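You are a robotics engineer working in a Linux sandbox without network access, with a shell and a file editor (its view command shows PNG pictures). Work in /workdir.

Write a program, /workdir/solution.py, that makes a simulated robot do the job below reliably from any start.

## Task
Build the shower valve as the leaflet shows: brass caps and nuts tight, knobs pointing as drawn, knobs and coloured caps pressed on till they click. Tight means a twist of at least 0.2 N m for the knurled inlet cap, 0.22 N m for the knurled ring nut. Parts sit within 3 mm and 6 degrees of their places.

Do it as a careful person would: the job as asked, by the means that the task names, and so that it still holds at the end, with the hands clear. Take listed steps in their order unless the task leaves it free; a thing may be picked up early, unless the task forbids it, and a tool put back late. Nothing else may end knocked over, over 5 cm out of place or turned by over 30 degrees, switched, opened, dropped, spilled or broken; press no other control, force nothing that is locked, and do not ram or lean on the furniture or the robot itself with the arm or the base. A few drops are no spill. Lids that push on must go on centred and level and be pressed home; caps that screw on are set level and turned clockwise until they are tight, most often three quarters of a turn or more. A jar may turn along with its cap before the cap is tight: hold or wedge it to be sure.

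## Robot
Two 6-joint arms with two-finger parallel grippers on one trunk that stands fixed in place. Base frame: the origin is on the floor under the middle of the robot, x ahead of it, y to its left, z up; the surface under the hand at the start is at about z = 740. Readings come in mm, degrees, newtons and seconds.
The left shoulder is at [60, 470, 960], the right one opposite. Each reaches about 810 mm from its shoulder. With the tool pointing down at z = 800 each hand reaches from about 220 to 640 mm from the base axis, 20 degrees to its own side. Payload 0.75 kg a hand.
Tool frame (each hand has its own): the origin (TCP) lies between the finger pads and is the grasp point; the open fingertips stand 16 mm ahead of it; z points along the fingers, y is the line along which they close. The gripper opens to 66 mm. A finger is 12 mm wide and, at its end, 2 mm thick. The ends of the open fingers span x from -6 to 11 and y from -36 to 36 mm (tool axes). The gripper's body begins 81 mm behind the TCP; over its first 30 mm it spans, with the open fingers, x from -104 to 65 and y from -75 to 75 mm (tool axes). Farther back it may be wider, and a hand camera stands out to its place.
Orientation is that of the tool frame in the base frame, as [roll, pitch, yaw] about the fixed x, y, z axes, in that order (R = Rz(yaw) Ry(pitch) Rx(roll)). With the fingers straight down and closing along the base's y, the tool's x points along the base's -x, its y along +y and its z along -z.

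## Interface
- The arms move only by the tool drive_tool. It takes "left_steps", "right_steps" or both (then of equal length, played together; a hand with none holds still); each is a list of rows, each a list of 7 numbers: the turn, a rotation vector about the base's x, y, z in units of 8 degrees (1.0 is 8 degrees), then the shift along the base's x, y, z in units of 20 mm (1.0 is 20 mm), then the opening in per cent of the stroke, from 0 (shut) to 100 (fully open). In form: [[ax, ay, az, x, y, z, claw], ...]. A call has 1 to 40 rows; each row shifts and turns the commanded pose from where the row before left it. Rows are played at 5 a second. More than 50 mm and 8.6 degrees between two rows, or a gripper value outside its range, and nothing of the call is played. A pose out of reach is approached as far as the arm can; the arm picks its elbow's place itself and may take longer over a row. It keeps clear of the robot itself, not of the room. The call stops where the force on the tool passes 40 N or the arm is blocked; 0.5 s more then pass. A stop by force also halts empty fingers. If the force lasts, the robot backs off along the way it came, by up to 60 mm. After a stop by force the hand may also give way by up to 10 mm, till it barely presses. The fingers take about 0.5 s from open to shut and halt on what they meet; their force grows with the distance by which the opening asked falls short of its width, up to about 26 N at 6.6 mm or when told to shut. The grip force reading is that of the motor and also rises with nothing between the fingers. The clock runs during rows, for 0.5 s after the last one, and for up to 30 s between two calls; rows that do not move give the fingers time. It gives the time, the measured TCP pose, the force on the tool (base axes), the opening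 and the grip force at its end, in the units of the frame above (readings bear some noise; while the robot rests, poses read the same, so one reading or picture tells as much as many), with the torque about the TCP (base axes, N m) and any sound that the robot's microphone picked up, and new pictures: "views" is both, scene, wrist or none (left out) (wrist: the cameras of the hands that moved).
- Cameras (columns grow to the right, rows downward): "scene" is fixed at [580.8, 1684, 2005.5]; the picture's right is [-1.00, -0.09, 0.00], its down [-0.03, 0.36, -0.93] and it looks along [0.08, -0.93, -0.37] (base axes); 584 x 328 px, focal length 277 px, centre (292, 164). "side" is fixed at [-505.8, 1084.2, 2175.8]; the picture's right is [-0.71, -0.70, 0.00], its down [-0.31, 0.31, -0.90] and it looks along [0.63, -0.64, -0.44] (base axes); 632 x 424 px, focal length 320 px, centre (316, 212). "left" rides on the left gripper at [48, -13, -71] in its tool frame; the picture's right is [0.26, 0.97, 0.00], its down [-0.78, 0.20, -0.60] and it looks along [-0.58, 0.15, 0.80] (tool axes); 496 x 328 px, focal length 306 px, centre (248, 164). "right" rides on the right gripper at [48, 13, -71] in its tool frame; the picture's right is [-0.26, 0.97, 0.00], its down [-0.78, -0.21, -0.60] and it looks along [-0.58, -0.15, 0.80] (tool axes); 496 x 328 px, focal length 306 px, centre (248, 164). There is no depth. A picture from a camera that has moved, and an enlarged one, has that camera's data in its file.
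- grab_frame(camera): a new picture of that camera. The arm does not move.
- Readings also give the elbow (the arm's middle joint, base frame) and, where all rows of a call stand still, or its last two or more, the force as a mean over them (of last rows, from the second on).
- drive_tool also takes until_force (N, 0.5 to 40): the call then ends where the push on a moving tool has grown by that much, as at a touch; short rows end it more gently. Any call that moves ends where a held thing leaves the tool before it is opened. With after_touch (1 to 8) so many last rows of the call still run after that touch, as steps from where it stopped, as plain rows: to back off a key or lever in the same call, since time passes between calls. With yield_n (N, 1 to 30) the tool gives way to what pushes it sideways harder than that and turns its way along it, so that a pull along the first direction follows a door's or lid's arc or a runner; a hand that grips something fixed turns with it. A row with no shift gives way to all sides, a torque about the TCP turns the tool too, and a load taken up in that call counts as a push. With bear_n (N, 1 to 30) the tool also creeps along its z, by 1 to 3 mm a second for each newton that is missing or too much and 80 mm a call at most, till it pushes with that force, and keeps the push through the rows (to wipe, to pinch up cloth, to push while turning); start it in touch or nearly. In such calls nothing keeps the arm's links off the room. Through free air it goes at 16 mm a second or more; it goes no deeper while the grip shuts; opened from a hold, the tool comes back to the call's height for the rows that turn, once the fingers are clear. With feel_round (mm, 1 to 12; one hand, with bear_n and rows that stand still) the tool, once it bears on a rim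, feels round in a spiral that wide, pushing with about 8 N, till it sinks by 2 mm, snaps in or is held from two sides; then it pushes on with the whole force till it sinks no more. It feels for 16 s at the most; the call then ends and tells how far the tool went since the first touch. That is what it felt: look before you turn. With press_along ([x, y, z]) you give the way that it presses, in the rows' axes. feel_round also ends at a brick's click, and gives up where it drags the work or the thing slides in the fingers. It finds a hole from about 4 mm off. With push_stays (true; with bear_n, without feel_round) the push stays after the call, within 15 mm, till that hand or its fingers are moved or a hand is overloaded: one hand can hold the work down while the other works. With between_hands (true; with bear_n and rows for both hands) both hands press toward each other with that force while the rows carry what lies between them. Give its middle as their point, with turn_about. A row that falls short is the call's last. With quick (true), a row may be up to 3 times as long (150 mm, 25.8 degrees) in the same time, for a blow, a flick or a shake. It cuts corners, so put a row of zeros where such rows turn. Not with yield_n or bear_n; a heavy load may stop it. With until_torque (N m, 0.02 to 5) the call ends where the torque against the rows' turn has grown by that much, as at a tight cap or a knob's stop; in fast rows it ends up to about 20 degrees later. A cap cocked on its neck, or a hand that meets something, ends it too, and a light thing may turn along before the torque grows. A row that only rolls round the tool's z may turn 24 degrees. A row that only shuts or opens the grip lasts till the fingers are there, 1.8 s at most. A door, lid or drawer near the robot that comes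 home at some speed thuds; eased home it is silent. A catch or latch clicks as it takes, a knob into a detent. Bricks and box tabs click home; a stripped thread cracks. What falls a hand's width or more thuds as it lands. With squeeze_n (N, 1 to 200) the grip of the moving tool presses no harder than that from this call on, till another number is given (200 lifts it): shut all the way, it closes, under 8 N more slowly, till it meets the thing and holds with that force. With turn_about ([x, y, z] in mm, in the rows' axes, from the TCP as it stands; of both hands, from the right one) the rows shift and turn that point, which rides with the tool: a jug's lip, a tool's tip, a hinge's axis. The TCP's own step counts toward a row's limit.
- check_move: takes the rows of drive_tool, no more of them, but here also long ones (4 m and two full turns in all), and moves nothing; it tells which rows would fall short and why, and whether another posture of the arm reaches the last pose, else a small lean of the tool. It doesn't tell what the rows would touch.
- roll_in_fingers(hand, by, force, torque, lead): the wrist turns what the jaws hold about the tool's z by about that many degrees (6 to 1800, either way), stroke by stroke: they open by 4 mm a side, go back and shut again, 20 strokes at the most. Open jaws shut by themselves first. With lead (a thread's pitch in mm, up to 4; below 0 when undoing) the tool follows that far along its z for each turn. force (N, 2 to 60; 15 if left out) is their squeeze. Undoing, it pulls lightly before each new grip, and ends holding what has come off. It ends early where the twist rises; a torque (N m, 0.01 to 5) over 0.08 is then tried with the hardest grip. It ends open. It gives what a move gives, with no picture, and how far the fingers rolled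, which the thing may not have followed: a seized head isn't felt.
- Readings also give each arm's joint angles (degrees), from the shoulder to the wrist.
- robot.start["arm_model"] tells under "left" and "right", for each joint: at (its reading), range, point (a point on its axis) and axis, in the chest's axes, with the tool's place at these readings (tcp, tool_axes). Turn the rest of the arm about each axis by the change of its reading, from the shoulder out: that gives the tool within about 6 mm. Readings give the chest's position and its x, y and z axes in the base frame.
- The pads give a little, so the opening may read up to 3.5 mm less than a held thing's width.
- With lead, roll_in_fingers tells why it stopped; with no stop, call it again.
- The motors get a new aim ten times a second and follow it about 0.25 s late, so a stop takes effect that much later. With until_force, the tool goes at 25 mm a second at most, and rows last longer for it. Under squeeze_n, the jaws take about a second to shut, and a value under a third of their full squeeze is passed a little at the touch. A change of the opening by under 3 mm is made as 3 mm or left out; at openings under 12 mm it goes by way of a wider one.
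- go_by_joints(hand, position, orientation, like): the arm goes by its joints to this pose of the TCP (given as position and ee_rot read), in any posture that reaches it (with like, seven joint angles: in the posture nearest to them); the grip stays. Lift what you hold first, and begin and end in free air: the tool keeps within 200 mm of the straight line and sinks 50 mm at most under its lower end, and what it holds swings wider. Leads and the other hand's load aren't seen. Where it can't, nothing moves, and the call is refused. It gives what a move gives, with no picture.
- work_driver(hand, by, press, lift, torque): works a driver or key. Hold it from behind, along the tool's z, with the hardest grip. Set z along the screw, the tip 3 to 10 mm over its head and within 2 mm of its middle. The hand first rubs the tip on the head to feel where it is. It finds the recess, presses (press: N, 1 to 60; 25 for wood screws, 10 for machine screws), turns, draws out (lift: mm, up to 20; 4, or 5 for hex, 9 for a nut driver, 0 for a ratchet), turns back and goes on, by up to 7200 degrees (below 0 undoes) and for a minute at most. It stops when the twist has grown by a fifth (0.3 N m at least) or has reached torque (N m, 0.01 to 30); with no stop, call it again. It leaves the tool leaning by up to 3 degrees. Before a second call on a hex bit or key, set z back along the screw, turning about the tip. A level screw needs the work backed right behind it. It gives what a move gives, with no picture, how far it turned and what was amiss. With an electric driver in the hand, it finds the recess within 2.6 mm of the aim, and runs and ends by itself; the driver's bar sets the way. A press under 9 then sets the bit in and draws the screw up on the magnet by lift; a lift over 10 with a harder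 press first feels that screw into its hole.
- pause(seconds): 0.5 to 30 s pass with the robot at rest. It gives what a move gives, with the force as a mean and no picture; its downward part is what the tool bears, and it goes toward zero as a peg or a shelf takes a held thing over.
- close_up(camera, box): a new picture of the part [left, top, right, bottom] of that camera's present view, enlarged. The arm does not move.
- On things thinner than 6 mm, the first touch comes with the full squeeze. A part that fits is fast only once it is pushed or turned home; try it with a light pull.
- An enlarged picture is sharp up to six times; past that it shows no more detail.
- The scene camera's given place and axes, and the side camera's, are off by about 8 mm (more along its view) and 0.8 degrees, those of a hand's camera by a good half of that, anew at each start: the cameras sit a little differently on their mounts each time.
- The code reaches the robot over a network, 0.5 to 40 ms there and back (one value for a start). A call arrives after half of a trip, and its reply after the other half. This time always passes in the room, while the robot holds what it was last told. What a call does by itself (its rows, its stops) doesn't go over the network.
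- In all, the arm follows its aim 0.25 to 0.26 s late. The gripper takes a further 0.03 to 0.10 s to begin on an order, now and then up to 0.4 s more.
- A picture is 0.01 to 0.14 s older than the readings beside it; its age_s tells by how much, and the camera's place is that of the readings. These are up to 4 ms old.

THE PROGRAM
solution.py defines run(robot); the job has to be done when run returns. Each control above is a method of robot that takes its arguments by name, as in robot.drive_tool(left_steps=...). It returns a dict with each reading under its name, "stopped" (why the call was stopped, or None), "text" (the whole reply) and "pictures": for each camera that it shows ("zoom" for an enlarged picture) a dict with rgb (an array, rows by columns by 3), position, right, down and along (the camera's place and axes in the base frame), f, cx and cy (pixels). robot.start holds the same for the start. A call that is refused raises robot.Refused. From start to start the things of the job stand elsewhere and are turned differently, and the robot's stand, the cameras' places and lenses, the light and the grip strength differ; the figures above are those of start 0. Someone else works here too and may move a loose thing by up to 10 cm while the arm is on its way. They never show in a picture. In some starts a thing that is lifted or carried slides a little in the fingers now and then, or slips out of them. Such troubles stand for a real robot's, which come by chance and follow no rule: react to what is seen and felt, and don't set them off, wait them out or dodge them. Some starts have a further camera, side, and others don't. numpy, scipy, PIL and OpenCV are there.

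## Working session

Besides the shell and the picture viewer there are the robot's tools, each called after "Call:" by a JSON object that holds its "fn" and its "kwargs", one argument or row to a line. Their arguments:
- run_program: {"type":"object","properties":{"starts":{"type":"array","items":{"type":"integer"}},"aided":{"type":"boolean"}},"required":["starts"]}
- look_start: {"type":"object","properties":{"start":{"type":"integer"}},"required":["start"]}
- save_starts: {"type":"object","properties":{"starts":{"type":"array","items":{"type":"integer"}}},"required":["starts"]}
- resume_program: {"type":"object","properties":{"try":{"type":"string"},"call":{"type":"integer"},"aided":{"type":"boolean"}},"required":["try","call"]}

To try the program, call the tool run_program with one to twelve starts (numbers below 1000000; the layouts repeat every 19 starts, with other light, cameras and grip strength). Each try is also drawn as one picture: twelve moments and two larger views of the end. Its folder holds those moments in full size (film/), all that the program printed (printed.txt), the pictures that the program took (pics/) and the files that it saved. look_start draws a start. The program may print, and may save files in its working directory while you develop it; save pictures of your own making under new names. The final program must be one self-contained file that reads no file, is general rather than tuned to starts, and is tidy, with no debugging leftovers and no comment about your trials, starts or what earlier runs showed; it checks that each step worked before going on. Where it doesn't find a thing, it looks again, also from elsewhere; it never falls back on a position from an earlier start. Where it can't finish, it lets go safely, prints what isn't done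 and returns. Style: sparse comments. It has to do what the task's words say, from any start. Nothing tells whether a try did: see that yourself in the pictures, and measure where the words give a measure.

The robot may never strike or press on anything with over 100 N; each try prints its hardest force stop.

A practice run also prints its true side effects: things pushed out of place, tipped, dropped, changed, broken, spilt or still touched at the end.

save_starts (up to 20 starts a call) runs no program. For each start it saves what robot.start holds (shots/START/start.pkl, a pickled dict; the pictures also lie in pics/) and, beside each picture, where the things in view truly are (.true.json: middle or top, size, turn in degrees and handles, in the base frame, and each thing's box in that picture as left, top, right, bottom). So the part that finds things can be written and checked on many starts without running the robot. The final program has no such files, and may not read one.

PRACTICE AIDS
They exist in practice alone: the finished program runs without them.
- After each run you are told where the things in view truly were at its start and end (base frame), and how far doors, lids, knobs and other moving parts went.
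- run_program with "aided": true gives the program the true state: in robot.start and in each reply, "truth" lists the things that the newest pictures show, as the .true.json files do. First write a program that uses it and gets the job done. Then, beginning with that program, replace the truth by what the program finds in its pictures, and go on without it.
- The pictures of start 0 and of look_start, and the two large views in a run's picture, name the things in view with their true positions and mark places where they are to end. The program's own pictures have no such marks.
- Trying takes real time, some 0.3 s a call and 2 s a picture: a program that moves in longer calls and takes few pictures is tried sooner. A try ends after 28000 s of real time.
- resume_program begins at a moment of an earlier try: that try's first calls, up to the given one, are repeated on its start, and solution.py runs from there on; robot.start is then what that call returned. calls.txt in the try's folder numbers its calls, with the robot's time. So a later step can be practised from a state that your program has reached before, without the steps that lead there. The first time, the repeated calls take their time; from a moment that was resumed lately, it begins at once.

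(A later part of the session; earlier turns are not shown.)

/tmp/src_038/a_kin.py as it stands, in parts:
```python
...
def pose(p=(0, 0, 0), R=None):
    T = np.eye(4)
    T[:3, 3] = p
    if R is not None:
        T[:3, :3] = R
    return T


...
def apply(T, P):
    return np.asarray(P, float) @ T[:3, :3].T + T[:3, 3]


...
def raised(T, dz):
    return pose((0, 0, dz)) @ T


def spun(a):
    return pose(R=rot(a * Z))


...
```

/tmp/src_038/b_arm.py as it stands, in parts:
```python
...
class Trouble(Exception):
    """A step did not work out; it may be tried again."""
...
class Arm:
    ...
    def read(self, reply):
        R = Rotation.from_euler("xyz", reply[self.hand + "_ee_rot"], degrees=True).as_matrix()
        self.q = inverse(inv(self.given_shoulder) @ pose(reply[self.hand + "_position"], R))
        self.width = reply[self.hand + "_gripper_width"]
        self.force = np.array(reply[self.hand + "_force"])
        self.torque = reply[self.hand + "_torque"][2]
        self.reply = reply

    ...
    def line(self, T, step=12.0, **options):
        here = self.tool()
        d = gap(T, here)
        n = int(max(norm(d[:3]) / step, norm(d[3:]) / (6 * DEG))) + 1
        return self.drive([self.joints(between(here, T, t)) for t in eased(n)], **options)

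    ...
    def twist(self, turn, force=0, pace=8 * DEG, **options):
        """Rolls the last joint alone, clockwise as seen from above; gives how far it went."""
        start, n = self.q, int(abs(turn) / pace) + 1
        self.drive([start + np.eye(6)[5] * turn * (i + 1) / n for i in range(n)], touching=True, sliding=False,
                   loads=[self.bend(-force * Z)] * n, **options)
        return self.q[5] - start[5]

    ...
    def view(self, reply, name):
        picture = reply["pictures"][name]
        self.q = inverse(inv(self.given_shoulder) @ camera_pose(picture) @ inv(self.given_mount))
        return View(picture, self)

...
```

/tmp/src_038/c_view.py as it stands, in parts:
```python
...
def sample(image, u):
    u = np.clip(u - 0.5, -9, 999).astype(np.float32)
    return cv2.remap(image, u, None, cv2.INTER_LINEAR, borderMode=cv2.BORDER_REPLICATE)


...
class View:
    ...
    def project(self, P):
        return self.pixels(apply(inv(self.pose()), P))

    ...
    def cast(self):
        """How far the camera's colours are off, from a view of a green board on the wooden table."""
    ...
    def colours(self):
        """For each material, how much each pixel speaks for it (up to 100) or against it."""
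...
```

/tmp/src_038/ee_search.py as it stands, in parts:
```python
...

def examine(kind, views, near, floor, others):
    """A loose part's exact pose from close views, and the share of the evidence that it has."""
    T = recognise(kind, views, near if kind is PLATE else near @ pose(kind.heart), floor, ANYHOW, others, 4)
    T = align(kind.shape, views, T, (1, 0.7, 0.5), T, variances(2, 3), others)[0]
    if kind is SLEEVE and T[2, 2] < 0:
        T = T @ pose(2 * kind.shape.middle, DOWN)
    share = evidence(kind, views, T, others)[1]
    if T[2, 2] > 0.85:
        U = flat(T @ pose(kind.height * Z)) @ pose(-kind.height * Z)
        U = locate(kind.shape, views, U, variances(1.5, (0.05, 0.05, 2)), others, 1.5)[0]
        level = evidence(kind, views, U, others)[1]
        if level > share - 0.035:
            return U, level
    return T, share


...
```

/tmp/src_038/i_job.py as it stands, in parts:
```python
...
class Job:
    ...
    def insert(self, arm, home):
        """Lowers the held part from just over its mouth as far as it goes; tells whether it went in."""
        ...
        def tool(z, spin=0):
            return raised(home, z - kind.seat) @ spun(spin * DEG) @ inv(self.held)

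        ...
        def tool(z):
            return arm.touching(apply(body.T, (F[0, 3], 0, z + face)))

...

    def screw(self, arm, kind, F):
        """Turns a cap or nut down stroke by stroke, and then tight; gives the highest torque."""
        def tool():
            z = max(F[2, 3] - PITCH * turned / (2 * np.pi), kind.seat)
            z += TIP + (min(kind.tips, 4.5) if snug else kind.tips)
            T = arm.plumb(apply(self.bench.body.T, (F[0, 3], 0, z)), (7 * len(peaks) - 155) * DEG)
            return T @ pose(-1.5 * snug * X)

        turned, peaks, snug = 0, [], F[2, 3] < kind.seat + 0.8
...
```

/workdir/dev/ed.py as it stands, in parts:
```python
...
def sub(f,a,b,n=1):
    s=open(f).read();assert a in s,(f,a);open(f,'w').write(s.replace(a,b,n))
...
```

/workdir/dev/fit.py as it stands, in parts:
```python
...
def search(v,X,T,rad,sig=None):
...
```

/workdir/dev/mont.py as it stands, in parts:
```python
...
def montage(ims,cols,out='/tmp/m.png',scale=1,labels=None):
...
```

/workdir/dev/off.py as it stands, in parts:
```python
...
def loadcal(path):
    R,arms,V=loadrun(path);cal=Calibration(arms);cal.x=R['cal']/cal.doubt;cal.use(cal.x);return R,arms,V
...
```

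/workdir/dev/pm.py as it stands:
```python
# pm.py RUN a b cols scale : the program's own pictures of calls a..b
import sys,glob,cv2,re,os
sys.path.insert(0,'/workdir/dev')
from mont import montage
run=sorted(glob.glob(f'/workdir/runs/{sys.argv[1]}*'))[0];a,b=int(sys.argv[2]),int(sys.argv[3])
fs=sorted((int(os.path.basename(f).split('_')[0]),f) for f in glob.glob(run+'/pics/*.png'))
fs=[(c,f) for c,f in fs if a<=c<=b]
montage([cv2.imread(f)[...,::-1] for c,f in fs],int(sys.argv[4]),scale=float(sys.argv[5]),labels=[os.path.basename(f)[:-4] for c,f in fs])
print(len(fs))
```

Call:
{"fn": "resume_program", "kwargs": {
  "try": "038_start193",
  "call": 823,
  "aided": false
}}

```text
start 193: the program ran to its end; ended at 1410 s after 231 calls; force stops 0; side effects: sv flow tip on the floor; sv board b is still touched; sv plate is still touched; picture: runs/048_start193/film.png
truly, at the start (base frame, mm): shower valve body middle [480.0, 37.0, 770.0], turned -82.0 degrees; check valve insert middle [593.0, 301.0, 760.0], turned 95.0 degrees; chrome sleeve middle [415.0, -397.0, 770.0], turned -163.0 degrees; check valve insert middle [476.0, 372.0, 760.0], turned 26.0 degrees; chrome sleeve middle [600.0, -171.0, 767.0], turned 7.0 degrees; thermostat cartridge middle [427.0, 355.0, 780.0], turned -95.0 degrees; flow cartridge middle [533.0, 292.0, 780.0], turned -101.0 degrees; stop ring middle [342.0, 371.0, 752.0], turned -164.0 degrees; cover plate middle [558.0, -302.0, 760.0], turned -95.0 degrees; knurled inlet cap middle [577.0, 231.0, 760.0], turned -166.0 degrees; knurled inlet cap middle [422.0, 203.0, 760.0], turned 145.0 degrees; knurled ring nut middle [395.0, 295.0, 756.0], turned 27.0 degrees; knurled ring nut middle [495.0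, 453.0, 755.0], turned -101.0 degrees; temperature knob middle [476.0, -229.0, 764.0], turned -124.0 degrees; lever knob middle [362.0, -291.0, 764.0], turned -16.0 degrees; index cap middle [336.0, -174.0, 749.0], turned 107.0 degrees
truly, at the end (base frame, mm): shower valve body middle [425.0, -80.0, 770.0], turned -12.0 degrees; chrome sleeve middle [387.0, -77.0, 797.0], turned -133.0 degrees; chrome sleeve middle [462.0, -92.0, 797.0], turned 14.0 degrees; thermostat cartridge middle [388.0, -76.0, 807.0], turned -12.0 degrees; flow cartridge middle [462.0, -92.0, 807.0], turned -12.0 degrees; stop ring middle [387.0, -76.0, 823.0], turned -105.0 degrees; cover plate middle [551.0, -341.0, 788.0], turned -96.0 degrees; knurled inlet cap middle [524.0, -105.0, 782.0], turned -133.0 degrees; knurled inlet cap middle [325.0, -63.0, 782.0], turned -133.0 degrees; temperature knob middle [477.0, -229.0, 764.0], turned -124.0 degrees; lever knob middle [363.0, -291.0, 764.0], turned -16.0 degrees; valve trim board middle [470.0, -293.0, 748.0], turned -95.0 degrees; yellow plug middle [674.0, -317.0, 754.0], turned -90.0 degrees; yellow plug middle [674.0, -359.0, 754.0], turned -90.0 degrees; red plug middle [674.0, -443.0, 754.0], turned -90.0 degrees; cable board middle [765.0, -380.0, 744.0], turned -90.0 degrees
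76 stopped in row 1 (right hand): the held thing left the tool; the commanded pose is now the measured one None [[558.0, -289.5, 766.6, 0.2, 58.7], [556.4, -287.7, 764.5, 2.6, 5.7]] [176.9, 0.1, 86.3]
77 [[556.6, -291.0, 764.5, -0.1, 58.7], [558.7, -289.4, 767.0, 1.0, 58.8], [560.2, -287.4, 770.9, 6.3, 59.1]] [176.9, 0.1, 86.3]
```

```bash
cd /workdir; cat > solution.py <<'EOF'
import numpy as np
def run(robot):
    rng = np.random.default_rng(5)
    robot.drive_tool(right_steps=[[0, 0, 0, 0, 0, 0, 100.0]] * 3)
    r = robot.drive_tool(right_steps=[[0, 0, 0, 0, 0, 0, 0.0]], squeeze_n=200)
    home = np.array(r['right_position']); spin = np.zeros(3)
    def bad(tag, i, r):
        if r['stopped'] or r['right_gripper_width'] < 55:
            print(tag, i, r['t'], r['stopped'], r.get('heard'), r['right_position'], r['right_gripper_width'])
            return True
    for i in range(25):
        r = robot.drive_tool(right_steps=[[0, 0, 0, 0, 0, 0, 0.0]] * 40)
        if bad('hold', i, r): return
    print('held', r['t'], r['right_gripper_width'])
    out = []
    for i in range(250):
        d = 0.6 * (home + rng.uniform(-1, 1, 3) * (3, 2, 0) - (0, 0, 0.3) - r['right_position'])
        d[2] = np.clip(0.3 * (r['right_force'][2] - 4), -1, 1)
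        to = rng.uniform(-1, 1, 3) * (0.3, 0.3, 1.5)
        r = robot.drive_tool(right_steps=[[*map(float, (to - spin) / 8), *map(float, d / 20), 0.0]])
        spin = to; out.append([*r['right_position'], r['right_force'][2]])
        if bad('slide', i, r): return
    print('slid', r['t'], np.round(np.percentile(out, (5, 50, 95), axis=0), 1).tolist())
EOF
```

```text
(no output)
```

Call:
{"fn": "resume_program", "kwargs": {
  "try": "038_start193",
  "call": 823,
  "aided": false
}}

```text
start 193: the program ran to its end; ended at 1578 s after 277 calls; force stops 0; side effects: sv board b is still touched; sv plate is still touched; picture: runs/049_start193/film.png
truly, at the start (base frame, mm): shower valve body middle [480.0, 37.0, 770.0], turned -82.0 degrees; check valve insert middle [593.0, 301.0, 760.0], turned 95.0 degrees; chrome sleeve middle [415.0, -397.0, 770.0], turned -163.0 degrees; check valve insert middle [476.0, 372.0, 760.0], turned 26.0 degrees; chrome sleeve middle [600.0, -171.0, 767.0], turned 7.0 degrees; thermostat cartridge middle [427.0, 355.0, 780.0], turned -95.0 degrees; flow cartridge middle [533.0, 292.0, 780.0], turned -101.0 degrees; stop ring middle [342.0, 371.0, 752.0], turned -164.0 degrees; cover plate middle [558.0, -302.0, 760.0], turned -95.0 degrees; knurled inlet cap middle [577.0, 231.0, 760.0], turned -166.0 degrees; knurled inlet cap middle [422.0, 203.0, 760.0], turned 145.0 degrees; knurled ring nut middle [395.0, 295.0, 756.0], turned 27.0 degrees; knurled ring nut middle [495.0, 453.0, 755.0], turned -101.0 degrees; temperature knob middle [476.0, -229.0, 764.0], turned -124.0 degrees; lever knob middle [362.0, -291.0, 764.0], turned -16.0 degrees; index cap middle [336.0, -174.0, 749.0], turned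 107.0 degrees
truly, at the end (base frame, mm): shower valve body middle [425.0, -80.0, 770.0], turned -12.0 degrees; chrome sleeve middle [387.0, -77.0, 797.0], turned -133.0 degrees; chrome sleeve middle [462.0, -92.0, 797.0], turned 14.0 degrees; thermostat cartridge middle [388.0, -76.0, 807.0], turned -12.0 degrees; flow cartridge middle [462.0, -92.0, 807.0], turned -12.0 degrees; stop ring middle [387.0, -76.0, 823.0], turned -105.0 degrees; cover plate middle [558.0, -302.0, 760.0], turned -96.0 degrees; knurled inlet cap middle [524.0, -105.0, 782.0], turned -133.0 degrees; knurled inlet cap middle [325.0, -63.0, 782.0], turned -133.0 degrees; temperature knob middle [475.0, -229.0, 764.0], turned -124.0 degrees; lever knob middle [361.0, -292.0, 764.0], turned -16.0 degrees; valve trim board middle [466.0, -293.0, 748.0], turned -95.0 degrees; yellow plug middle [674.0, -317.0, 754.0], turned -90.0 degrees; yellow plug middle [674.0, -359.0, 754.0], turned -90.0 degrees; red plug middle [674.0, -443.0, 754.0], turned -90.0 degrees; cable board middle [765.0, -380.0, 744.0], turned -90.0 degrees
held 1389.4 58.7
slid 1578.4 [[554.6, -303.0, 764.3, -0.2], [557.7, -301.5, 764.7, 3.9], [560.4, -299.6, 766.0, 10.8]]
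```

```bash
cd /workdir; cat > solution.py <<'EOF'
import numpy as np
SEED, N, YAW = 6, 330, 4
def run(robot):
    rng = np.random.default_rng(SEED)
    r = robot.drive_tool(right_steps=[[0, 0, 0, 0, 0, 0, 100.0]] * 4)
    home = np.array(robot.start['right_position']); spin = np.zeros(3); out = []
    for i in range(N):
        d = 0.4 * (home + rng.uniform(-1, 1, 3) * (1, 1.5, 1) - r['right_position'])
        to = rng.uniform(-0.5, 0.5, 3) + (0, 0, YAW * (-1) ** i)
        r = robot.drive_tool(right_steps=[[*map(float, (to - spin) / 16), *map(float, d / 40), 100.0]] * 2)
        spin = to
        r = robot.drive_tool(right_steps=[[0, 0, 0, 0, 0, 0, 0.0]], squeeze_n=200)
        out.append([*r['right_position'], r['right_force'][2], r['right_gripper_width']])
        if r['stopped'] or r['right_gripper_width'] < 55:
            print(i, r['stopped'], r.get('heard'), out[-2:], r['right_ee_rot'])
            break
        r = robot.drive_tool(right_steps=[[0, 0, 0, 0, 0, 0, 100.0]])
    print(len(out), np.round(np.percentile(out, (5, 50, 95), axis=0), 1).tolist(), r['right_ee_rot'])
EOF
```

```text
(no output)
```

Call:
{"fn": "resume_program", "kwargs": {
  "try": "038_start193",
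  "call": 823,
  "aided": false
}}

```text
start 193: the program ran to its end; ended at 1409 s after 204 calls; force stops 1, the hardest at 52 N; side effects: sv flow knob on the floor; sv flow tip on the floor; sv board b is still touched; sv plate is still touched; picture: runs/050_start193/film.png
truly, at the start (base frame, mm): shower valve body middle [480.0, 37.0, 770.0], turned -82.0 degrees; check valve insert middle [593.0, 301.0, 760.0], turned 95.0 degrees; chrome sleeve middle [415.0, -397.0, 770.0], turned -163.0 degrees; check valve insert middle [476.0, 372.0, 760.0], turned 26.0 degrees; chrome sleeve middle [600.0, -171.0, 767.0], turned 7.0 degrees; thermostat cartridge middle [427.0, 355.0, 780.0], turned -95.0 degrees; flow cartridge middle [533.0, 292.0, 780.0], turned -101.0 degrees; stop ring middle [342.0, 371.0, 752.0], turned -164.0 degrees; cover plate middle [558.0, -302.0, 760.0], turned -95.0 degrees; knurled inlet cap middle [577.0, 231.0, 760.0], turned -166.0 degrees; knurled inlet cap middle [422.0, 203.0, 760.0], turned 145.0 degrees; knurled ring nut middle [395.0, 295.0, 756.0], turned 27.0 degrees; knurled ring nut middle [495.0, 453.0, 755.0], turned -101.0 degrees; temperature knob middle [476.0, -229.0, 764.0], turned -124.0 degrees; lever knob middle [362.0, -291.0, 764.0], turned -16.0 degrees; index cap middle [336.0, -174.0, 749.0], turned 107.0 degrees
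truly, at the end (base frame, mm): shower valve body middle [425.0, -80.0, 770.0], turned -12.0 degrees; chrome sleeve middle [387.0, -77.0, 797.0], turned -133.0 degrees; chrome sleeve middle [462.0, -92.0, 797.0], turned 14.0 degrees; thermostat cartridge middle [388.0, -76.0, 807.0], turned -12.0 degrees; flow cartridge middle [462.0, -92.0, 807.0], turned -12.0 degrees; stop ring middle [387.0, -76.0, 823.0], turned -105.0 degrees; cover plate middle [561.0, -288.0, 762.0], turned -95.0 degrees; knurled inlet cap middle [524.0, -105.0, 782.0], turned -133.0 degrees; knurled inlet cap middle [325.0, -63.0, 782.0], turned -133.0 degrees; temperature knob middle [479.0, -226.0, 767.0], turned -123.0 degrees; valve trim board middle [519.0, -278.0, 752.0], turned -86.0 degrees; yellow plug middle [681.0, -314.0, 754.0], turned -92.0 degrees; yellow plug middle [683.0, -355.0, 754.0], turned -94.0 degrees; red plug middle [677.0, -440.0, 754.0], turned -91.0 degrees; cable board middle [769.0, -378.0, 744.0], turned -91.0 degrees; yellow lead middle [803.0, -338.0, 751.0]
67 stopped in row 1 (right hand): the force on the tool passed its limit at 52 N (the readings are from after the stop); the commanded pose is now the measured one None [[559.6, -304.0, 769.3, 24.9, 59.4], [558.4, -306.0, 770.4, 7.0, 64.5]] [175.7, -0.6, 83.6]
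68 [[556.3, -305.1, 764.7, -0.3, 58.8], [559.0, -301.7, 768.6, 3.0, 59.4], [561.2, -298.7, 770.8, 24.2, 59.9]] [175.7, -0.6, 83.6]
```

```bash
cd /workdir/dev; cp /tmp/tidy_038.py ../solution.py
for s in 195 196; do ls ../runs/038_start$s/pics | grep -E "(left|right).png" | sort -n | awk -F_ '$1>75{printf "%s%s ", $1, substr($2,1,1)}'; echo; done
```

```text
076r 078r 092l 104l 557l 559l 561l 563l 565l 567l 582l 1073l 
076r 078r 081r 083r 085r 101l 114l 121l 123l 126l 128l 130l 1163l 1202r 1204r 
```

```bash
cd /workdir/dev; cat > /tmp/two.py <<'EOF'
import sys,glob,cv2,os
sys.path.insert(0,'/workdir/dev')
from mont import montage
ims=[];labels=[]
for run,a,b in (('038_start195',520,590),('038_start196',1180,1222)):
    fs=sorted((int(os.path.basename(f).split('_')[0]),f) for f in glob.glob(f'/workdir/runs/{run}/pics/*.png'))
    for c,f in fs:
        if a<=c<=b: ims.append(cv2.imread(f)[...,::-1]);labels.append(run[-3:]+':'+os.path.basename(f)[:-4])
print(len(ims));montage(ims,6,scale=.5,labels=labels)
EOF
python /tmp/two.py
```

```text
22
```

View /tmp/m.png

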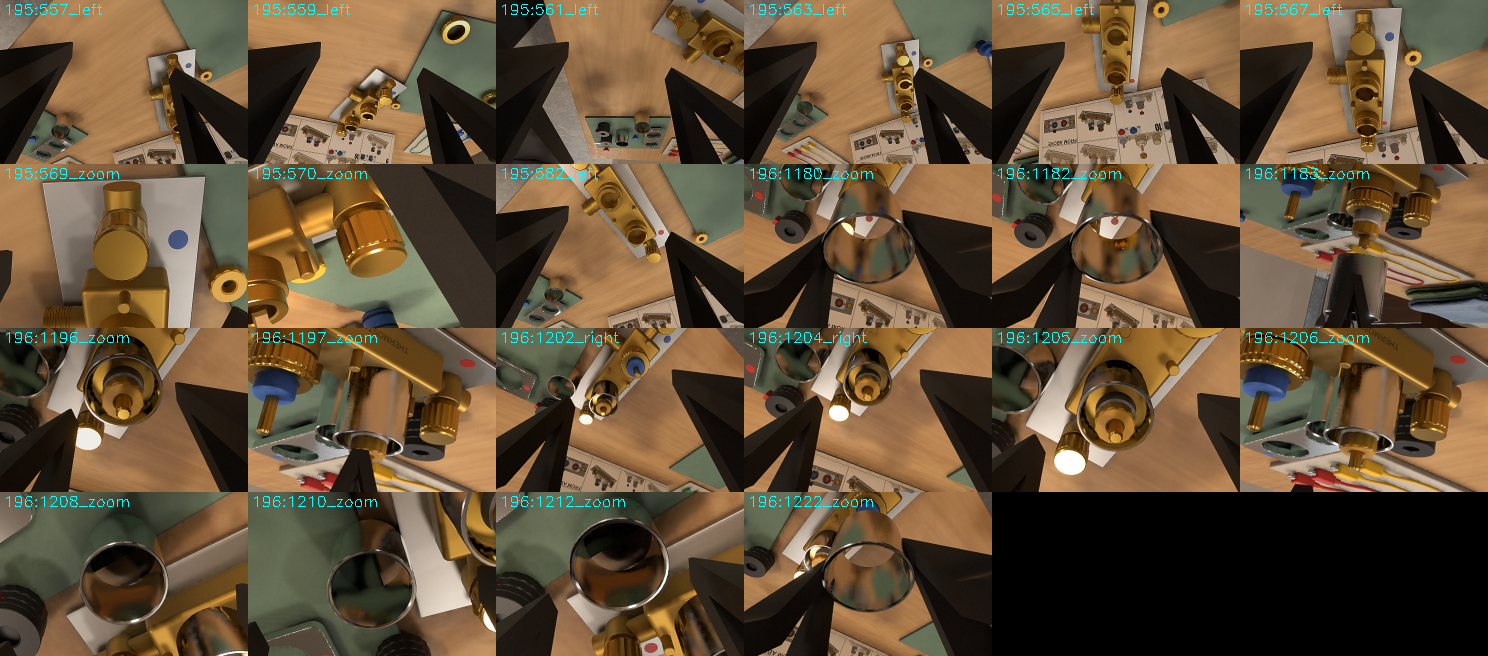

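```bash
cd /workdir/dev; python pm.py 038_start195 88 556 7 0.44; awk '$4!="drive_tool" && $1>88 && $1<600{printf "%s:%d ", $1,$2}' ../runs/038_start195/calls.txt; echo; python - <<'EOF'
L=[l.split() for l in open('/workdir/runs/038_start195/calls.txt')]
g=[int(l[0]) for l in L if l[3]=='grab_frame' and int(l[0])>300][0]
print(g,[(l[0],round(float(l[1])-float(p[1]),1)) for p,l in zip(L[g-62:g],L[g-61:g])])
EOF
```

```text
56
89:159 91:162 93:166 103:180 105:181 106:181 116:194 117:194 132:211 133:211 135:215 137:218 139:223 149:235 156:245 158:248 160:254 168:268 175:278 177:281 179:286 187:296 189:297 190:297 201:311 202:311 218:327 219:327 221:330 223:333 225:338 232:347 234:348 235:349 245:358 246:358 397:528 398:528 400:534 402:538 404:543 414:556 421:565 423:568 425:574 435:590 442:600 444:603 446:608 455:618 457:620 458:620 468:629 469:629 512:720 514:722 516:726 518:729 520:732 522:734 524:736 525:736 536:758 
512 [('452', 0.9), ('453', 1.6), ('454', 2.6), ('455', 0.0), ('456', 1.5), ('457', 0.0), ('458', 0.0), ('459', 1.3), ('460', 1.3), ('461', 0.7), ('462', 0.8), ('463', 0.7), ('464', 0.8), ('465', 0.7), ('466', 1.0), ('467', 1.7), ('468', 0.0), ('469', 0.1), ('470', 5.9), ('471', 2.2), ('472', 0.7), ('473', 1.0), ('474', 7.5), ('475', 0.8), ('476', 0.7), ('477', 3.4), ('478', 0.8), ('479', 0.7), ('480', 0.8), ('481', 0.9), ('482', 8.5), ('483', 0.7), ('484', 0.9), ('485', 3.4), ('486', 1.3), ('487', 0.8), ('488', 0.7), ('489', 1.0), ('490', 7.5), ('491', 0.7), ('492', 1.0), ('493', 3.3), ('494', 0.8), ('495', 0.8), ('496', 0.8), ('497', 0.7), ('498', 1.0), ('499', 8.7), ('500', 0.7), ('501', 0.8), ('502', 2.5), ('503', 2.0), ('504', 3.4), ('505', 0.9), ('506', 0.8), ('507', 0.9), ('508', 0.9), ('509', 0.9), ('510', 3.4), ('511', 5.5), ('512', 0.0)]
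```

View /tmp/m.png

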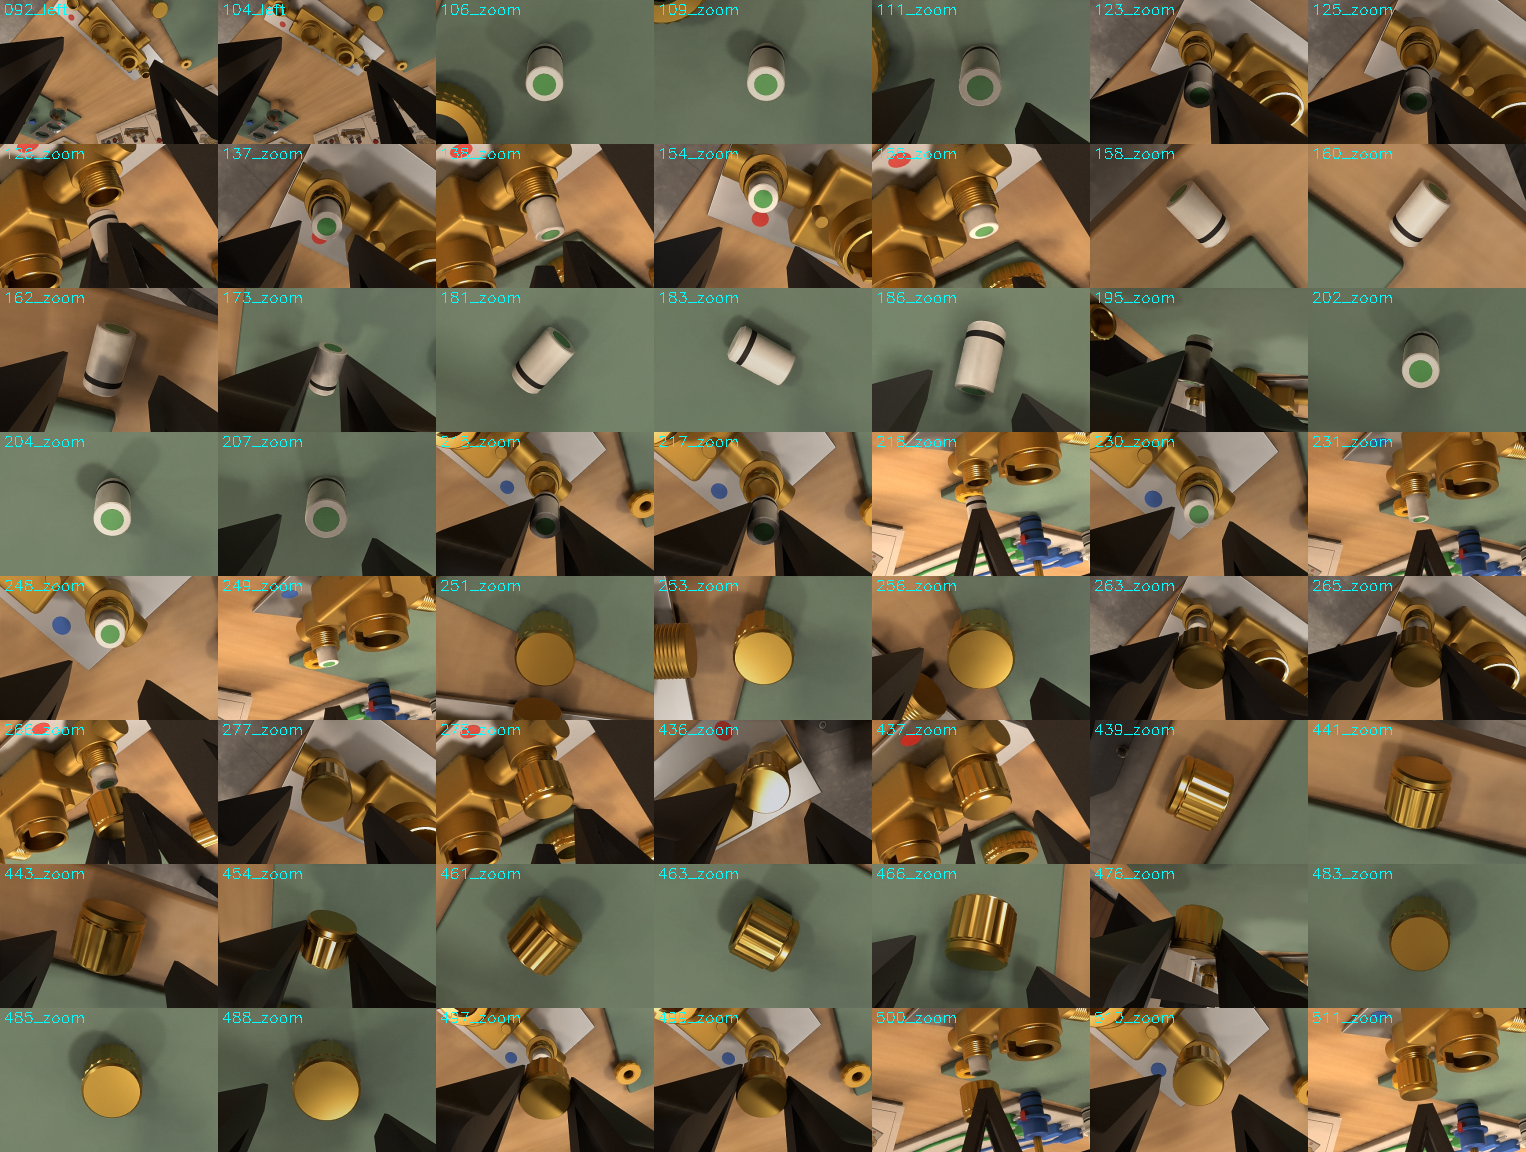

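```bash
cd /workdir; cat > solution.py <<'EOF'
def run(robot):
    r = robot.start
    print(r['t'], r['left_position'], r['left_ee_rot'], 'F', r['left_force'], r['left_torque'], 'w', r['left_gripper_width'], r['left_joint angles'], r.get('stopped'), r.get('heard'))
    for c in ('right', 'left'):
        robot.grab_frame(camera=c)
EOF
```

```text
(no output)
```

Call:
{"fn": "resume_program", "kwargs": {
  "try": "038_start195",
  "call": 501
}}

```text
start 195: the program ran to its end; ended at 699 s after 2 calls; force stops 0; side effects: none; picture: runs/051_start195/film.png
truly, at the start (base frame, mm): shower valve body middle [413.0, -16.0, 770.0], turned -27.0 degrees; check valve insert middle [273.0, 390.0, 747.0], turned -89.0 degrees; chrome sleeve middle [450.0, -198.0, 768.0], turned -56.0 degrees; check valve insert middle [342.0, 228.0, 760.0], turned -147.0 degrees; chrome sleeve middle [397.0, -306.0, 770.0], turned -176.0 degrees; thermostat cartridge middle [554.0, 380.0, 780.0], turned -88.0 degrees; flow cartridge middle [561.0, 273.0, 780.0], turned 1.0 degrees; stop ring middle [533.0, 152.0, 753.0], turned 127.0 degrees; cover plate middle [507.0, -330.0, 760.0], turned -85.0 degrees; knurled inlet cap middle [383.0, 154.0, 760.0], turned -50.0 degrees; knurled inlet cap middle [273.0, 267.0, 754.0], turned -178.0 degrees; knurled ring nut middle [445.0, 354.0, 756.0], turned -88.0 degrees; knurled ring nut middle [316.0, 179.0, 756.0], turned -85.0 degrees; temperature knob middle [331.0, -265.0, 764.0], turned -85.0 degrees; lever knob middle [329.0, -346.0, 764.0], turned -85.0 degrees; index cap middle [335.0, -470.0, 755.0], turned -20.0 degrees
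truly, at the end (base frame, mm): shower valve body middle [370.0, 66.0, 770.0], turned 18.0 degrees; chrome sleeve middle [450.0, -198.0, 768.0], turned -56.0 degrees; chrome sleeve middle [397.0, -306.0, 770.0], turned -176.0 degrees; thermostat cartridge middle [554.0, 380.0, 780.0], turned -88.0 degrees; flow cartridge middle [561.0, 273.0, 780.0], turned 1.0 degrees; cover plate middle [507.0, -330.0, 760.0], turned -85.0 degrees; knurled inlet cap middle [275.0, 30.0, 782.0], turned -148.0 degrees; knurled inlet cap middle [469.0, 92.0, 782.0], turned 46.0 degrees; knurled ring nut middle [445.0, 354.0, 756.0], turned -88.0 degrees; knurled ring nut middle [316.0, 179.0, 756.0], turned -85.0 degrees; temperature knob middle [331.0, -265.0, 764.0], turned -85.0 degrees; lever knob middle [329.0, -346.0, 764.0], turned -85.0 degrees; index cap middle [335.0, -470.0, 755.0], turned -20.0 degrees; valve parts board middle [430.0, 275.0, 744.0], turned -90.0 degrees; green plug middle [624.0, 307.0, 754.0], turned -90.0 degrees; valve trim board middle [418.0, -338.0, 748.0], turned -85.0 degrees
698.8 [465.9, 88.2, 792.1] [178.8, -1.4, 16.1] F [-0.6, 2.1, -0.6] [-0.06, -0.07, 0.01] w 36.2 [43.5, 51.5, 0.0, 59.8, -0.7, 67.0, -120.2] None None
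```

Call:
{"fn": "resume_program", "kwargs": {
  "try": "038_start195",
  "call": 502
}}

```text
start 195: the program ran to its end; ended at 701 s after 2 calls; force stops 0; side effects: sv cap1 is still touched; picture: runs/052_start195/film.png
truly, at the start (base frame, mm): shower valve body middle [413.0, -16.0, 770.0], turned -27.0 degrees; check valve insert middle [273.0, 390.0, 747.0], turned -89.0 degrees; chrome sleeve middle [450.0, -198.0, 768.0], turned -56.0 degrees; check valve insert middle [342.0, 228.0, 760.0], turned -147.0 degrees; chrome sleeve middle [397.0, -306.0, 770.0], turned -176.0 degrees; thermostat cartridge middle [554.0, 380.0, 780.0], turned -88.0 degrees; flow cartridge middle [561.0, 273.0, 780.0], turned 1.0 degrees; stop ring middle [533.0, 152.0, 753.0], turned 127.0 degrees; cover plate middle [507.0, -330.0, 760.0], turned -85.0 degrees; knurled inlet cap middle [383.0, 154.0, 760.0], turned -50.0 degrees; knurled inlet cap middle [273.0, 267.0, 754.0], turned -178.0 degrees; knurled ring nut middle [445.0, 354.0, 756.0], turned -88.0 degrees; knurled ring nut middle [316.0, 179.0, 756.0], turned -85.0 degrees; temperature knob middle [331.0, -265.0, 764.0], turned -85.0 degrees; lever knob middle [329.0, -346.0, 764.0], turned -85.0 degrees; index cap middle [335.0, -470.0, 755.0], turned -20.0 degrees
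truly, at the end (base frame, mm): shower valve body middle [390.0, 13.0, 770.0], turned 47.0 degrees; chrome sleeve middle [450.0, -198.0, 768.0], turned -56.0 degrees; chrome sleeve middle [397.0, -306.0, 770.0], turned -176.0 degrees; thermostat cartridge middle [554.0, 380.0, 780.0], turned -88.0 degrees; flow cartridge middle [561.0, 273.0, 780.0], turned 1.0 degrees; stop ring middle [533.0, 152.0, 753.0], turned 127.0 degrees; cover plate middle [507.0, -330.0, 760.0], turned -85.0 degrees; knurled inlet cap middle [324.0, -65.0, 782.0], turned -118.0 degrees; knurled inlet cap middle [462.0, 85.0, 782.0], turned 74.0 degrees; knurled ring nut middle [445.0, 354.0, 756.0], turned -88.0 degrees; knurled ring nut middle [316.0, 179.0, 756.0], turned -85.0 degrees; temperature knob middle [331.0, -265.0, 764.0], turned -85.0 degrees; lever knob middle [329.0, -346.0, 764.0], turned -85.0 degrees; index cap middle [335.0, -470.0, 755.0], turned -20.0 degrees; valve parts board middle [430.0, 275.0, 744.0], turned -90.0 degrees; green plug middle [624.0, 307.0, 754.0], turned -90.0 degrees
701.3 [455.8, 88.4, 783.9] [180.0, 0.7, 157.6] F [2.8, -4.4, -0.7] [-0.03, 0.01, 0.0] w 36.8 [44.0, 51.4, 0.0, 61.6, -0.2, 66.4, 21.7] stopped in row 10 (left hand): the arm was blocked (hand on something outside); the commanded pose is now the measured one None
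```

```bash
cd /workdir/dev; cp /tmp/tidy_038.py ../solution.py; cat t_key.py | head -30; grep -n "def dump" -A12 hooks.py; grep -n "def inspect" -A22 src/g_bench.py; grep -n "arm.grip(kind.width + 9)" -B3 -A8 src/i_job.py
```

```text
exec(open('/workdir/dev/off.py').read())
import re,glob
wrap=lambda a:(a+np.pi)%(2*np.pi)-np.pi
for run in sys.argv[1:]:
  for d in sorted(glob.glob(f'/workdir/runs/{run}*')):
    try:R,arms,V=loadcal(d+'/log.pkl')
    except Exception as e:print(d,e);continue
    for a in arms:a.cast=next(v for v in V if v.arm is a).cast()
    L=open(d+'/log.txt').read().split('\n')
    bt=[t for t in R['truth'] if 'body' in t['name']]
    for i,l in enumerate(L):
        m=re.search(r'inspect (thermostat|flow) cartridge \[([^\]]*)\] (\S+) (\S+) \[\((.*?)\)',l)
        if not m:continue
        k=THERMOSTAT if m[1][0]=='t' else FLOW;tr=eval(m[5]);mid=np.array(m[2].split(),float)
        idx=[int(x.split()[-1]) for x in L[i+1:i+4] if 'show' in x]
        vs=[V[j] for j in idx]
        if float(m[3])>5 or float(m[4])<.45:continue
        T,sh=examine(k,vs,pose(mid-k.shape.middle),mid[2]-32.5,[])
        t0=time.process_time();U,area=find_key(k,vs,T,(),180);dt=time.process_time()-t0
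        one=[find_key(k,[v],U) for v in vs]
        f=lambda A:wrap(heading(A[:,0])-tr[3]*DEG)/DEG
        print(d[-12:],m[1][:4],f'old {f(T):5.1f} new {f(U):5.1f} area {area:.0f}',[(round(f(A),1),int(a)) for A,a in one if a>2],f'{dt:.2f}s',flush=True)
    del R,V
25:def dump(robot,bench,**k):
26-    c=bench.calibration
27-    pickle.dump(dict(start=robot.start,D=D,moves=MOVES,truth=list(TR.values()),cal=(c.x*c.doubt)[:42],body=bench.body and bench.body.T,boards=[b.T for b in bench.boards],**k),open('log.pkl','wb'))
28-LOG=open('log.txt','w');RB=[None];NS=[0]
29-def note(*a):
30-    print(f'[{RB[0].calls} t{RB[0].t:.0f}]' if RB[0] else '',*[round(x,2) if isinstance(x,float) else x for x in a],file=LOG,flush=True)
31-def show(v,items,more=[]):
32-    img=v.rgb.copy()
33-    for k,(shape,T) in enumerate(items):
34-        E=Sight(shape,v,T,1,[o for j,o in enumerate(items) if j!=k]+more).all_edges
35-        for p in v.project(apply(T,E[:,:3]))-.5:
36-            if abs(p).max()<3000:cv2.circle(img,tuple(int(x) for x in np.round(p*8)),6,((0,255,255),(255,0,255))[k%2],-1,cv2.LINE_AA,3)
37-    cv2.imwrite(f'show_{v.index:03d}.jpg',img[...,::-1]);note('show',v.index)
208:    def inspect(self, arm, part):
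209-        """Measures a part closely from several sides; tells whether it is there."""
210-        radius = part.shape.radius
211-        views = [self.look(arm, part.middle(), max(175, 2.6 * radius), turn, 3, span=2 * radius + 30)
212-                 for turn in ((-100, 10, 120) if part.kind in CARTRIDGES else (-35, 45))]
213-        others = self.things(part, False)
214-        T, share = examine(part.kind, views, part.T, lowest(part.shape, part.T), others)
215-        if part.kind in CARTRIDGES:
216-            T, area = find_key(part.kind, views, T, others)
217-            part.key_hidden = area < 8
218-            note("key", area, heading(T[:, 0]) / DEG)
219-        note("inspect", part.kind.name, apply(T, part.shape.middle), angle(T[:3, 2], Z) / DEG, share, truth_near(part.kind, T))
220-        for view in views:
221-            show(view, [(part.shape, T)])
222-        if share > 0.45:
223-            part.T = T
224-        return share > 0.45
225-
226-    def find(self, arm, kind):
227-        """A loose part of a kind, freshly measured; where it has gone, the search widens."""
228-        for tries in range(8):
229-            part = min((p for p in self.parts if p.kind is kind), key=Part.awkwardness, default=None)
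230-            if part is not None:
328-                peaks.append(self.tighten(arm, kind.torque + 0.09))
329-                snug = peaks[-1] > 0.1
330-            arm.relax()
331:            arm.grip(kind.width + 9)
332-            if max(peaks, default=0) > kind.torque + 0.09 or len(peaks) > 3:
333-                break
334-            arm.twist(-150 * DEG - arm.q[5], pace=20 * DEG, quick=True)
335-        note("screw", turned / DEG, np.array(peaks), arm.heard)
336-        arm.line(raised(arm.tool(), kind.height + 7), 8)
337-        return max(peaks, default=0)
338-
339-    def fetch(self, arm, step):
```

```bash
cd /workdir/dev; export OPENBLAS_NUM_THREADS=1; cat > /tmp/e.py <<'EOF'
exec(open('/workdir/dev/ed.py').read())
sub('ee_search.py','''def examine(kind''','''def face_up(views, T):
    """Whether the cover plate shows one of its coloured dots."""
    return any(sample(np.float32(view.colours()[colour]), view.project(apply(T, [[(x, y, z)]]))) > 0
               for x, y, z, *_, colour in PLATE.shape.tubes for view in views)


def examine(kind''')
sub('g_bench.py','''            part.T = T
        return share > 0.45
''','''            part.T = T
            if part.kind is PLATE and not face_up(views, T):
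                raise Trouble("the cover plate lies face down")
        return share > 0.45
''')
sub('i_job.py','''            arm.twist(-150 * DEG - arm.q[5], pace=20 * DEG, quick=True)
''','''            self.swing_back(arm, 16 if kind is INLET_CAP else 0)
''')
sub('i_job.py','''    def screw(self''','''    def swing_back(self, arm, lift):
        """Rolls the open fingers back for the next stroke, lifted over the body's pins."""
        if lift:
            arm.line(raised(arm.tool(), lift), 8)
        arm.twist(-150 * DEG - arm.q[5], pace=20 * DEG, quick=True)
        if arm.reply["stopped"]:
            raise Trouble("the fingers caught on the body")

    def screw(self''')
EOF
python /tmp/e.py; cat > t_dots.py <<'EOF'
exec(open('/workdir/dev/off.py').read())
import re,glob
for run in sys.argv[1:]:
  for d in sorted(glob.glob(f'/workdir/runs/{run}*')):
    try:R,arms,V=loadcal(d+'/log.pkl')
    except Exception as e:continue
    for a in arms:a.cast=next(v for v in V if v.arm is a).cast()
    L=open(d+'/log.txt').read().split('\n')
    for i,l in enumerate(L):
        m=re.search(r'inspect cover plate \[([^\]]*)\] (\S+) (\S+) \[\((.*?)\)',l)
        if not m or float(m[3])<.45:continue
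        tr=eval(m[4]);mid=np.array(m[1].split(),float)
        vs=[V[int(x.split()[-1])] for x in L[i+1:i+3] if 'show' in x]
        T,sh=examine(PLATE,vs,pose(mid-PLATE.shape.middle,rot(tr[3]*DEG*Z)),756,[])
        print(d[-7:],round(sh,2),face_up(vs,T),face_up(vs,T@spun(np.pi)),[int(sample(np.float32(v.colours()[c]),v.project(apply(T,[[(x,y,z)]])))[0,0]) for x,y,z,*_,c in PLATE.shape.tubes for v in vs],flush=True)
    del R,V
EOF
python t_dots.py 032 033 036
```

```text
tart103 0.62 True False [89, 76, 98, 99]
tart104 0.55 True False [93, 0, 99, 99]
tart106 0.58 True False [93, 93, 98, 99]
tart107 0.61 True False [91, 92, 99, 99]
tart108 0.61 True False [88, 49, 97, 99]
tart109 0.54 True False [91, 22, 98, 0]
tart110 0.59 True False [92, 93, 98, 99]
tart111 0.62 True False [84, 92, 98, 99]
tart112 0.59 True False [87, 1, 98, 99]
tart113 0.59 True False [91, 91, 98, 99]
tart117 0.62 True False [92, 81, 98, 99]
tart119 0.62 True False [91, 91, 98, 99]
tart119 0.61 True False [91, 92, 98, 99]
tart120 0.58 True False [92, 83, 98, 99]
tart121 0.55 True False [92, 92, 99, 99]
tart124 0.56 True False [86, 86, 98, 99]
```

```bash
cd /workdir/runs; python - <<'EOF'
import re,glob,collections,numpy as np
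I=collections.defaultdict(list);M=collections.defaultdict(list);P=collections.defaultdict(list)
for f in sorted(glob.glob('03[2-6]_*/log.txt')):
    s=open(f).read()
    for m in re.finditer(r'inspect ([a-z ]+) \[[^\]]*\] (\S+) (\S+) ',s): I[m[1]].append(float(m[3]))
    for m in re.finditer(r'pre ([a-z ]+) \[[^\]]*\] (\S+)',s): P[m[1]].append(float(m[2]))
    for m in re.finditer(r'MEASURE ([a-z ]+) \[([^\]]*)\] (\S+) (\S+) (\S+) \[([^\]]*)\]',s):
        v=np.array(m[6].split(),float);M[m[1]].append((float(m[5]),v[0]+v[1],float(m[3]),float(m[2].split()[2])))
for k in I:
    a=np.sort(I[k]);p=np.sort(P[k]);m=np.array(M[k])
    print(f'{k[:12]:12} insp',a[a>.35][:3],'pre',p[p>.2][:2],'met',np.sort(m[:,0])[:2],'score',np.sort(m[:,1])[:3].round(2),'tilt',np.sort(m[:,2])[-2:],'z',np.percentile(m[:,3],(0,50,100)).round(1))
EOF
```

```text
check valve  insp [0.57 0.63 0.66] pre [0.38 0.39] met [0.06 0.27] score [-0.53  0.73  1.28] tilt [4.37 4.98] z [25.9 28.1 40.2]
inlet cap    insp [0.48 0.59 0.63] pre [0.3 0.3] met [0.26 0.27] score [1.04 1.05 1.08] tilt [1.82 2.3 ] z [29.3 30.9 35. ]
thermostat c insp [0.58 0.58 0.61] pre [0.41 0.44] met [0.37 0.42] score [0.91 0.94 1.03] tilt [3.28 3.79] z [34.3 35.3 40.2]
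flow cartrid insp [0.64 0.64 0.66] pre [0.36 0.38] met [0.37 0.37] score [1.19 1.24 1.24] tilt [2.7  2.83] z [34.1 35.  38.5]
ring nut     insp [0.67 0.68 0.69] pre [0.29 0.3 ] met [0.16 0.17] score [0.91 1.2  1.23] tilt [2.69 2.95] z [50.6 53.8 56.8]
stop ring    insp [0.83 0.92 0.92] pre [0.29 0.29] met [0.26 0.27] score [1.36 1.43 1.51] tilt [1.12 1.44] z [77.6 77.8 78.2]
sleeve       insp [0.61 0.63 0.63] pre [0.26 0.28] met [0.3 0.3] score [0.88 0.89 0.89] tilt [0.77 0.79] z [34.  34.8 35.3]
cover plate  insp [0.54 0.55 0.55] pre [0.47 0.49] met [0.13 0.42] score [-0.22  0.72  0.73] tilt [1.1  1.54] z [47.2 47.7 50. ]
temperature  insp [0.64 0.66 0.66] pre [0.24 0.32] met [0.19 0.22] score [1.1  1.16 1.22] tilt [0.76 2.23] z [80.3 81.4 82.7]
lever knob   insp [0.67 0.67 0.68] pre [0.26 0.3 ] met [0.26 0.26] score [1.   1.07 1.1 ] tilt [1.42 1.47] z [80.9 81.7 82.9]
red cap      insp [0.66 0.73 0.87] pre [0.37 0.53] met [0.34 0.38] score [1.4  1.52 1.62] tilt [2.99 3.04] z [105.1 106.  107.6]
blue cap     insp [0.66 0.71 0.78] pre [0.39 0.4 ] met [0.33 0.38] score [1.89 1.89 1.9 ] tilt [3.17 3.41] z [104.8 105.9 107. ]
```

```bash
cd /workdir/runs; python - <<'EOF'
import re,glob,collections,numpy as np
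allv=[]
for f in sorted(glob.glob('03[2-6]_*/log.txt')):
    L=[l for l in open(f).read().split('\n') if ' show ' not in l]
    for i,l in enumerate(L):
        m=re.search(r'pre ([a-z ]+) \[([^\]]*)\] (\S+)',l)
        if m:
            allv.append(float(m[3]))
            if float(m[3])<.37:
                nxt=[x for x in L[i+1:i+8] if 'inspect' in x or 'grip' in x][:1]
                print(f[:3],f[9:12].strip('/l'),m[1][:9],m[3],np.round(np.array(m[2].split(),float)[:3]).astype(int),'|',re.sub(r'\[\d+ t\d+\] ','',nxt[0])[:11] if nxt else '',re.findall(r'\] \S+ (\S+) \[\(',nxt[0]) if nxt else '')
print(len(allv),np.percentile(allv,(5,10,25,50)))
EOF
```

```text
033 103 inlet cap 0.3 [-2  1  0] | grip 27.0 [ []
033 103 inlet cap 0.35 [0 0 0] | grip 27.0 [ []
033 103 stop ring 0.29 [-1  0  0] | grip 22.9 [ []
033 103 sleeve 0.28 [0 1 0] | grip 45.2 [ []
033 103 sleeve 0.32 [1 0 1] | grip 45.5 [ []
033 103 lever kno 0.26 [0 0 1] | grip 40.0 [ []
033 104 inlet cap 0.3 [-1  0  0] | grip 27.1 [ []
033 104 ring nut 0.35 [0 0 0] | grip 39.3 [ []
033 104 stop ring 0.33 [-1 -1  0] | grip 22.8 [ []
033 104 sleeve 0.31 [0 0 0] | grip 45.2 [ []
033 105 inlet cap 0.3 [0 0 0] | grip 26.3 [ []
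033 105 inlet cap 0.35 [0 0 0] | grip 26.3 [ []
033 105 flow cart 0.36 [ 0 -1  0] | grip 32.1 [ []
033 106 inlet cap 0.31 [0 1 0] | grip 26.3 [ []
033 106 stop ring 0.32 [-1  1  0] | grip 22.9 [ []
033 106 sleeve 0.34 [0 0 1] | grip 45.1 [ []
033 106 sleeve 0.33 [0 0 0] | grip 45.1 [ []
033 106 temperatu 0.32 [0 0 0] | grip 40.0 [ []
033 107 ring nut 0.01 [ 0 -2  0] | inspect rin []
033 107 stop ring 0.29 [0 0 0] | grip 22.8 [ []
033 107 lever kno 0.35 [0 1 1] | grip 40.0 [ []
033 108 ring nut 0.34 [0 0 0] | grip 38.7 [ []
033 108 stop ring 0.34 [-1  0  0] | grip 22.7 [ []
033 108 sleeve 0.34 [0 0 0] | grip 45.1 [ []
033 108 temperatu 0.36 [ 1 -1  0] | grip 40.0 [ []
033 108 lever kno 0.3 [ 0 -1  0] | grip 41.3 [ []
033 109 inlet cap 0.02 [0 2 0] | inspect inl []
033 109 ring nut 0.29 [0 0 0] | grip 40.0 [ []
033 109 ring nut 0.36 [0 0 0] | grip 39.1 [ []
033 109 stop ring 0.32 [0 0 0] | grip 22.9 [ []
033 109 sleeve 0.36 [0 0 0] | grip 45.0 [ []
033 109 sleeve 0.34 [0 0 0] | grip 44.6 [ []
033 109 temperatu 0.24 [0 0 1] | grip 40.0 [ []
033 109 lever kno 0.31 [0 0 0] | grip 41.2 [ []
033 110 ring nut 0.3 [ 0  0 -1] | grip 39.2 [ []
033 110 stop ring 0.35 [-1  0  0] | grip 22.5 [ []
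033 110 sleeve 0.29 [ 0  0 -1] | grip 44.0 [ []
033 110 sleeve 0.26 [0 0 1] | grip 45.5 [ []
036 113 check val -0.24 [0 0 0] | inspect che []
036 120 check val -0.3 [0 0 0] | inspect che []
290 [0.3    0.34   0.4225 0.6   ]
```

```bash
cd /workdir/dev; python build.py; cp ../solution.py /tmp/tidy_053.py; cp -r src /tmp/src_053
```

```text
2188 lines; unused [] undefined set() long 0
```

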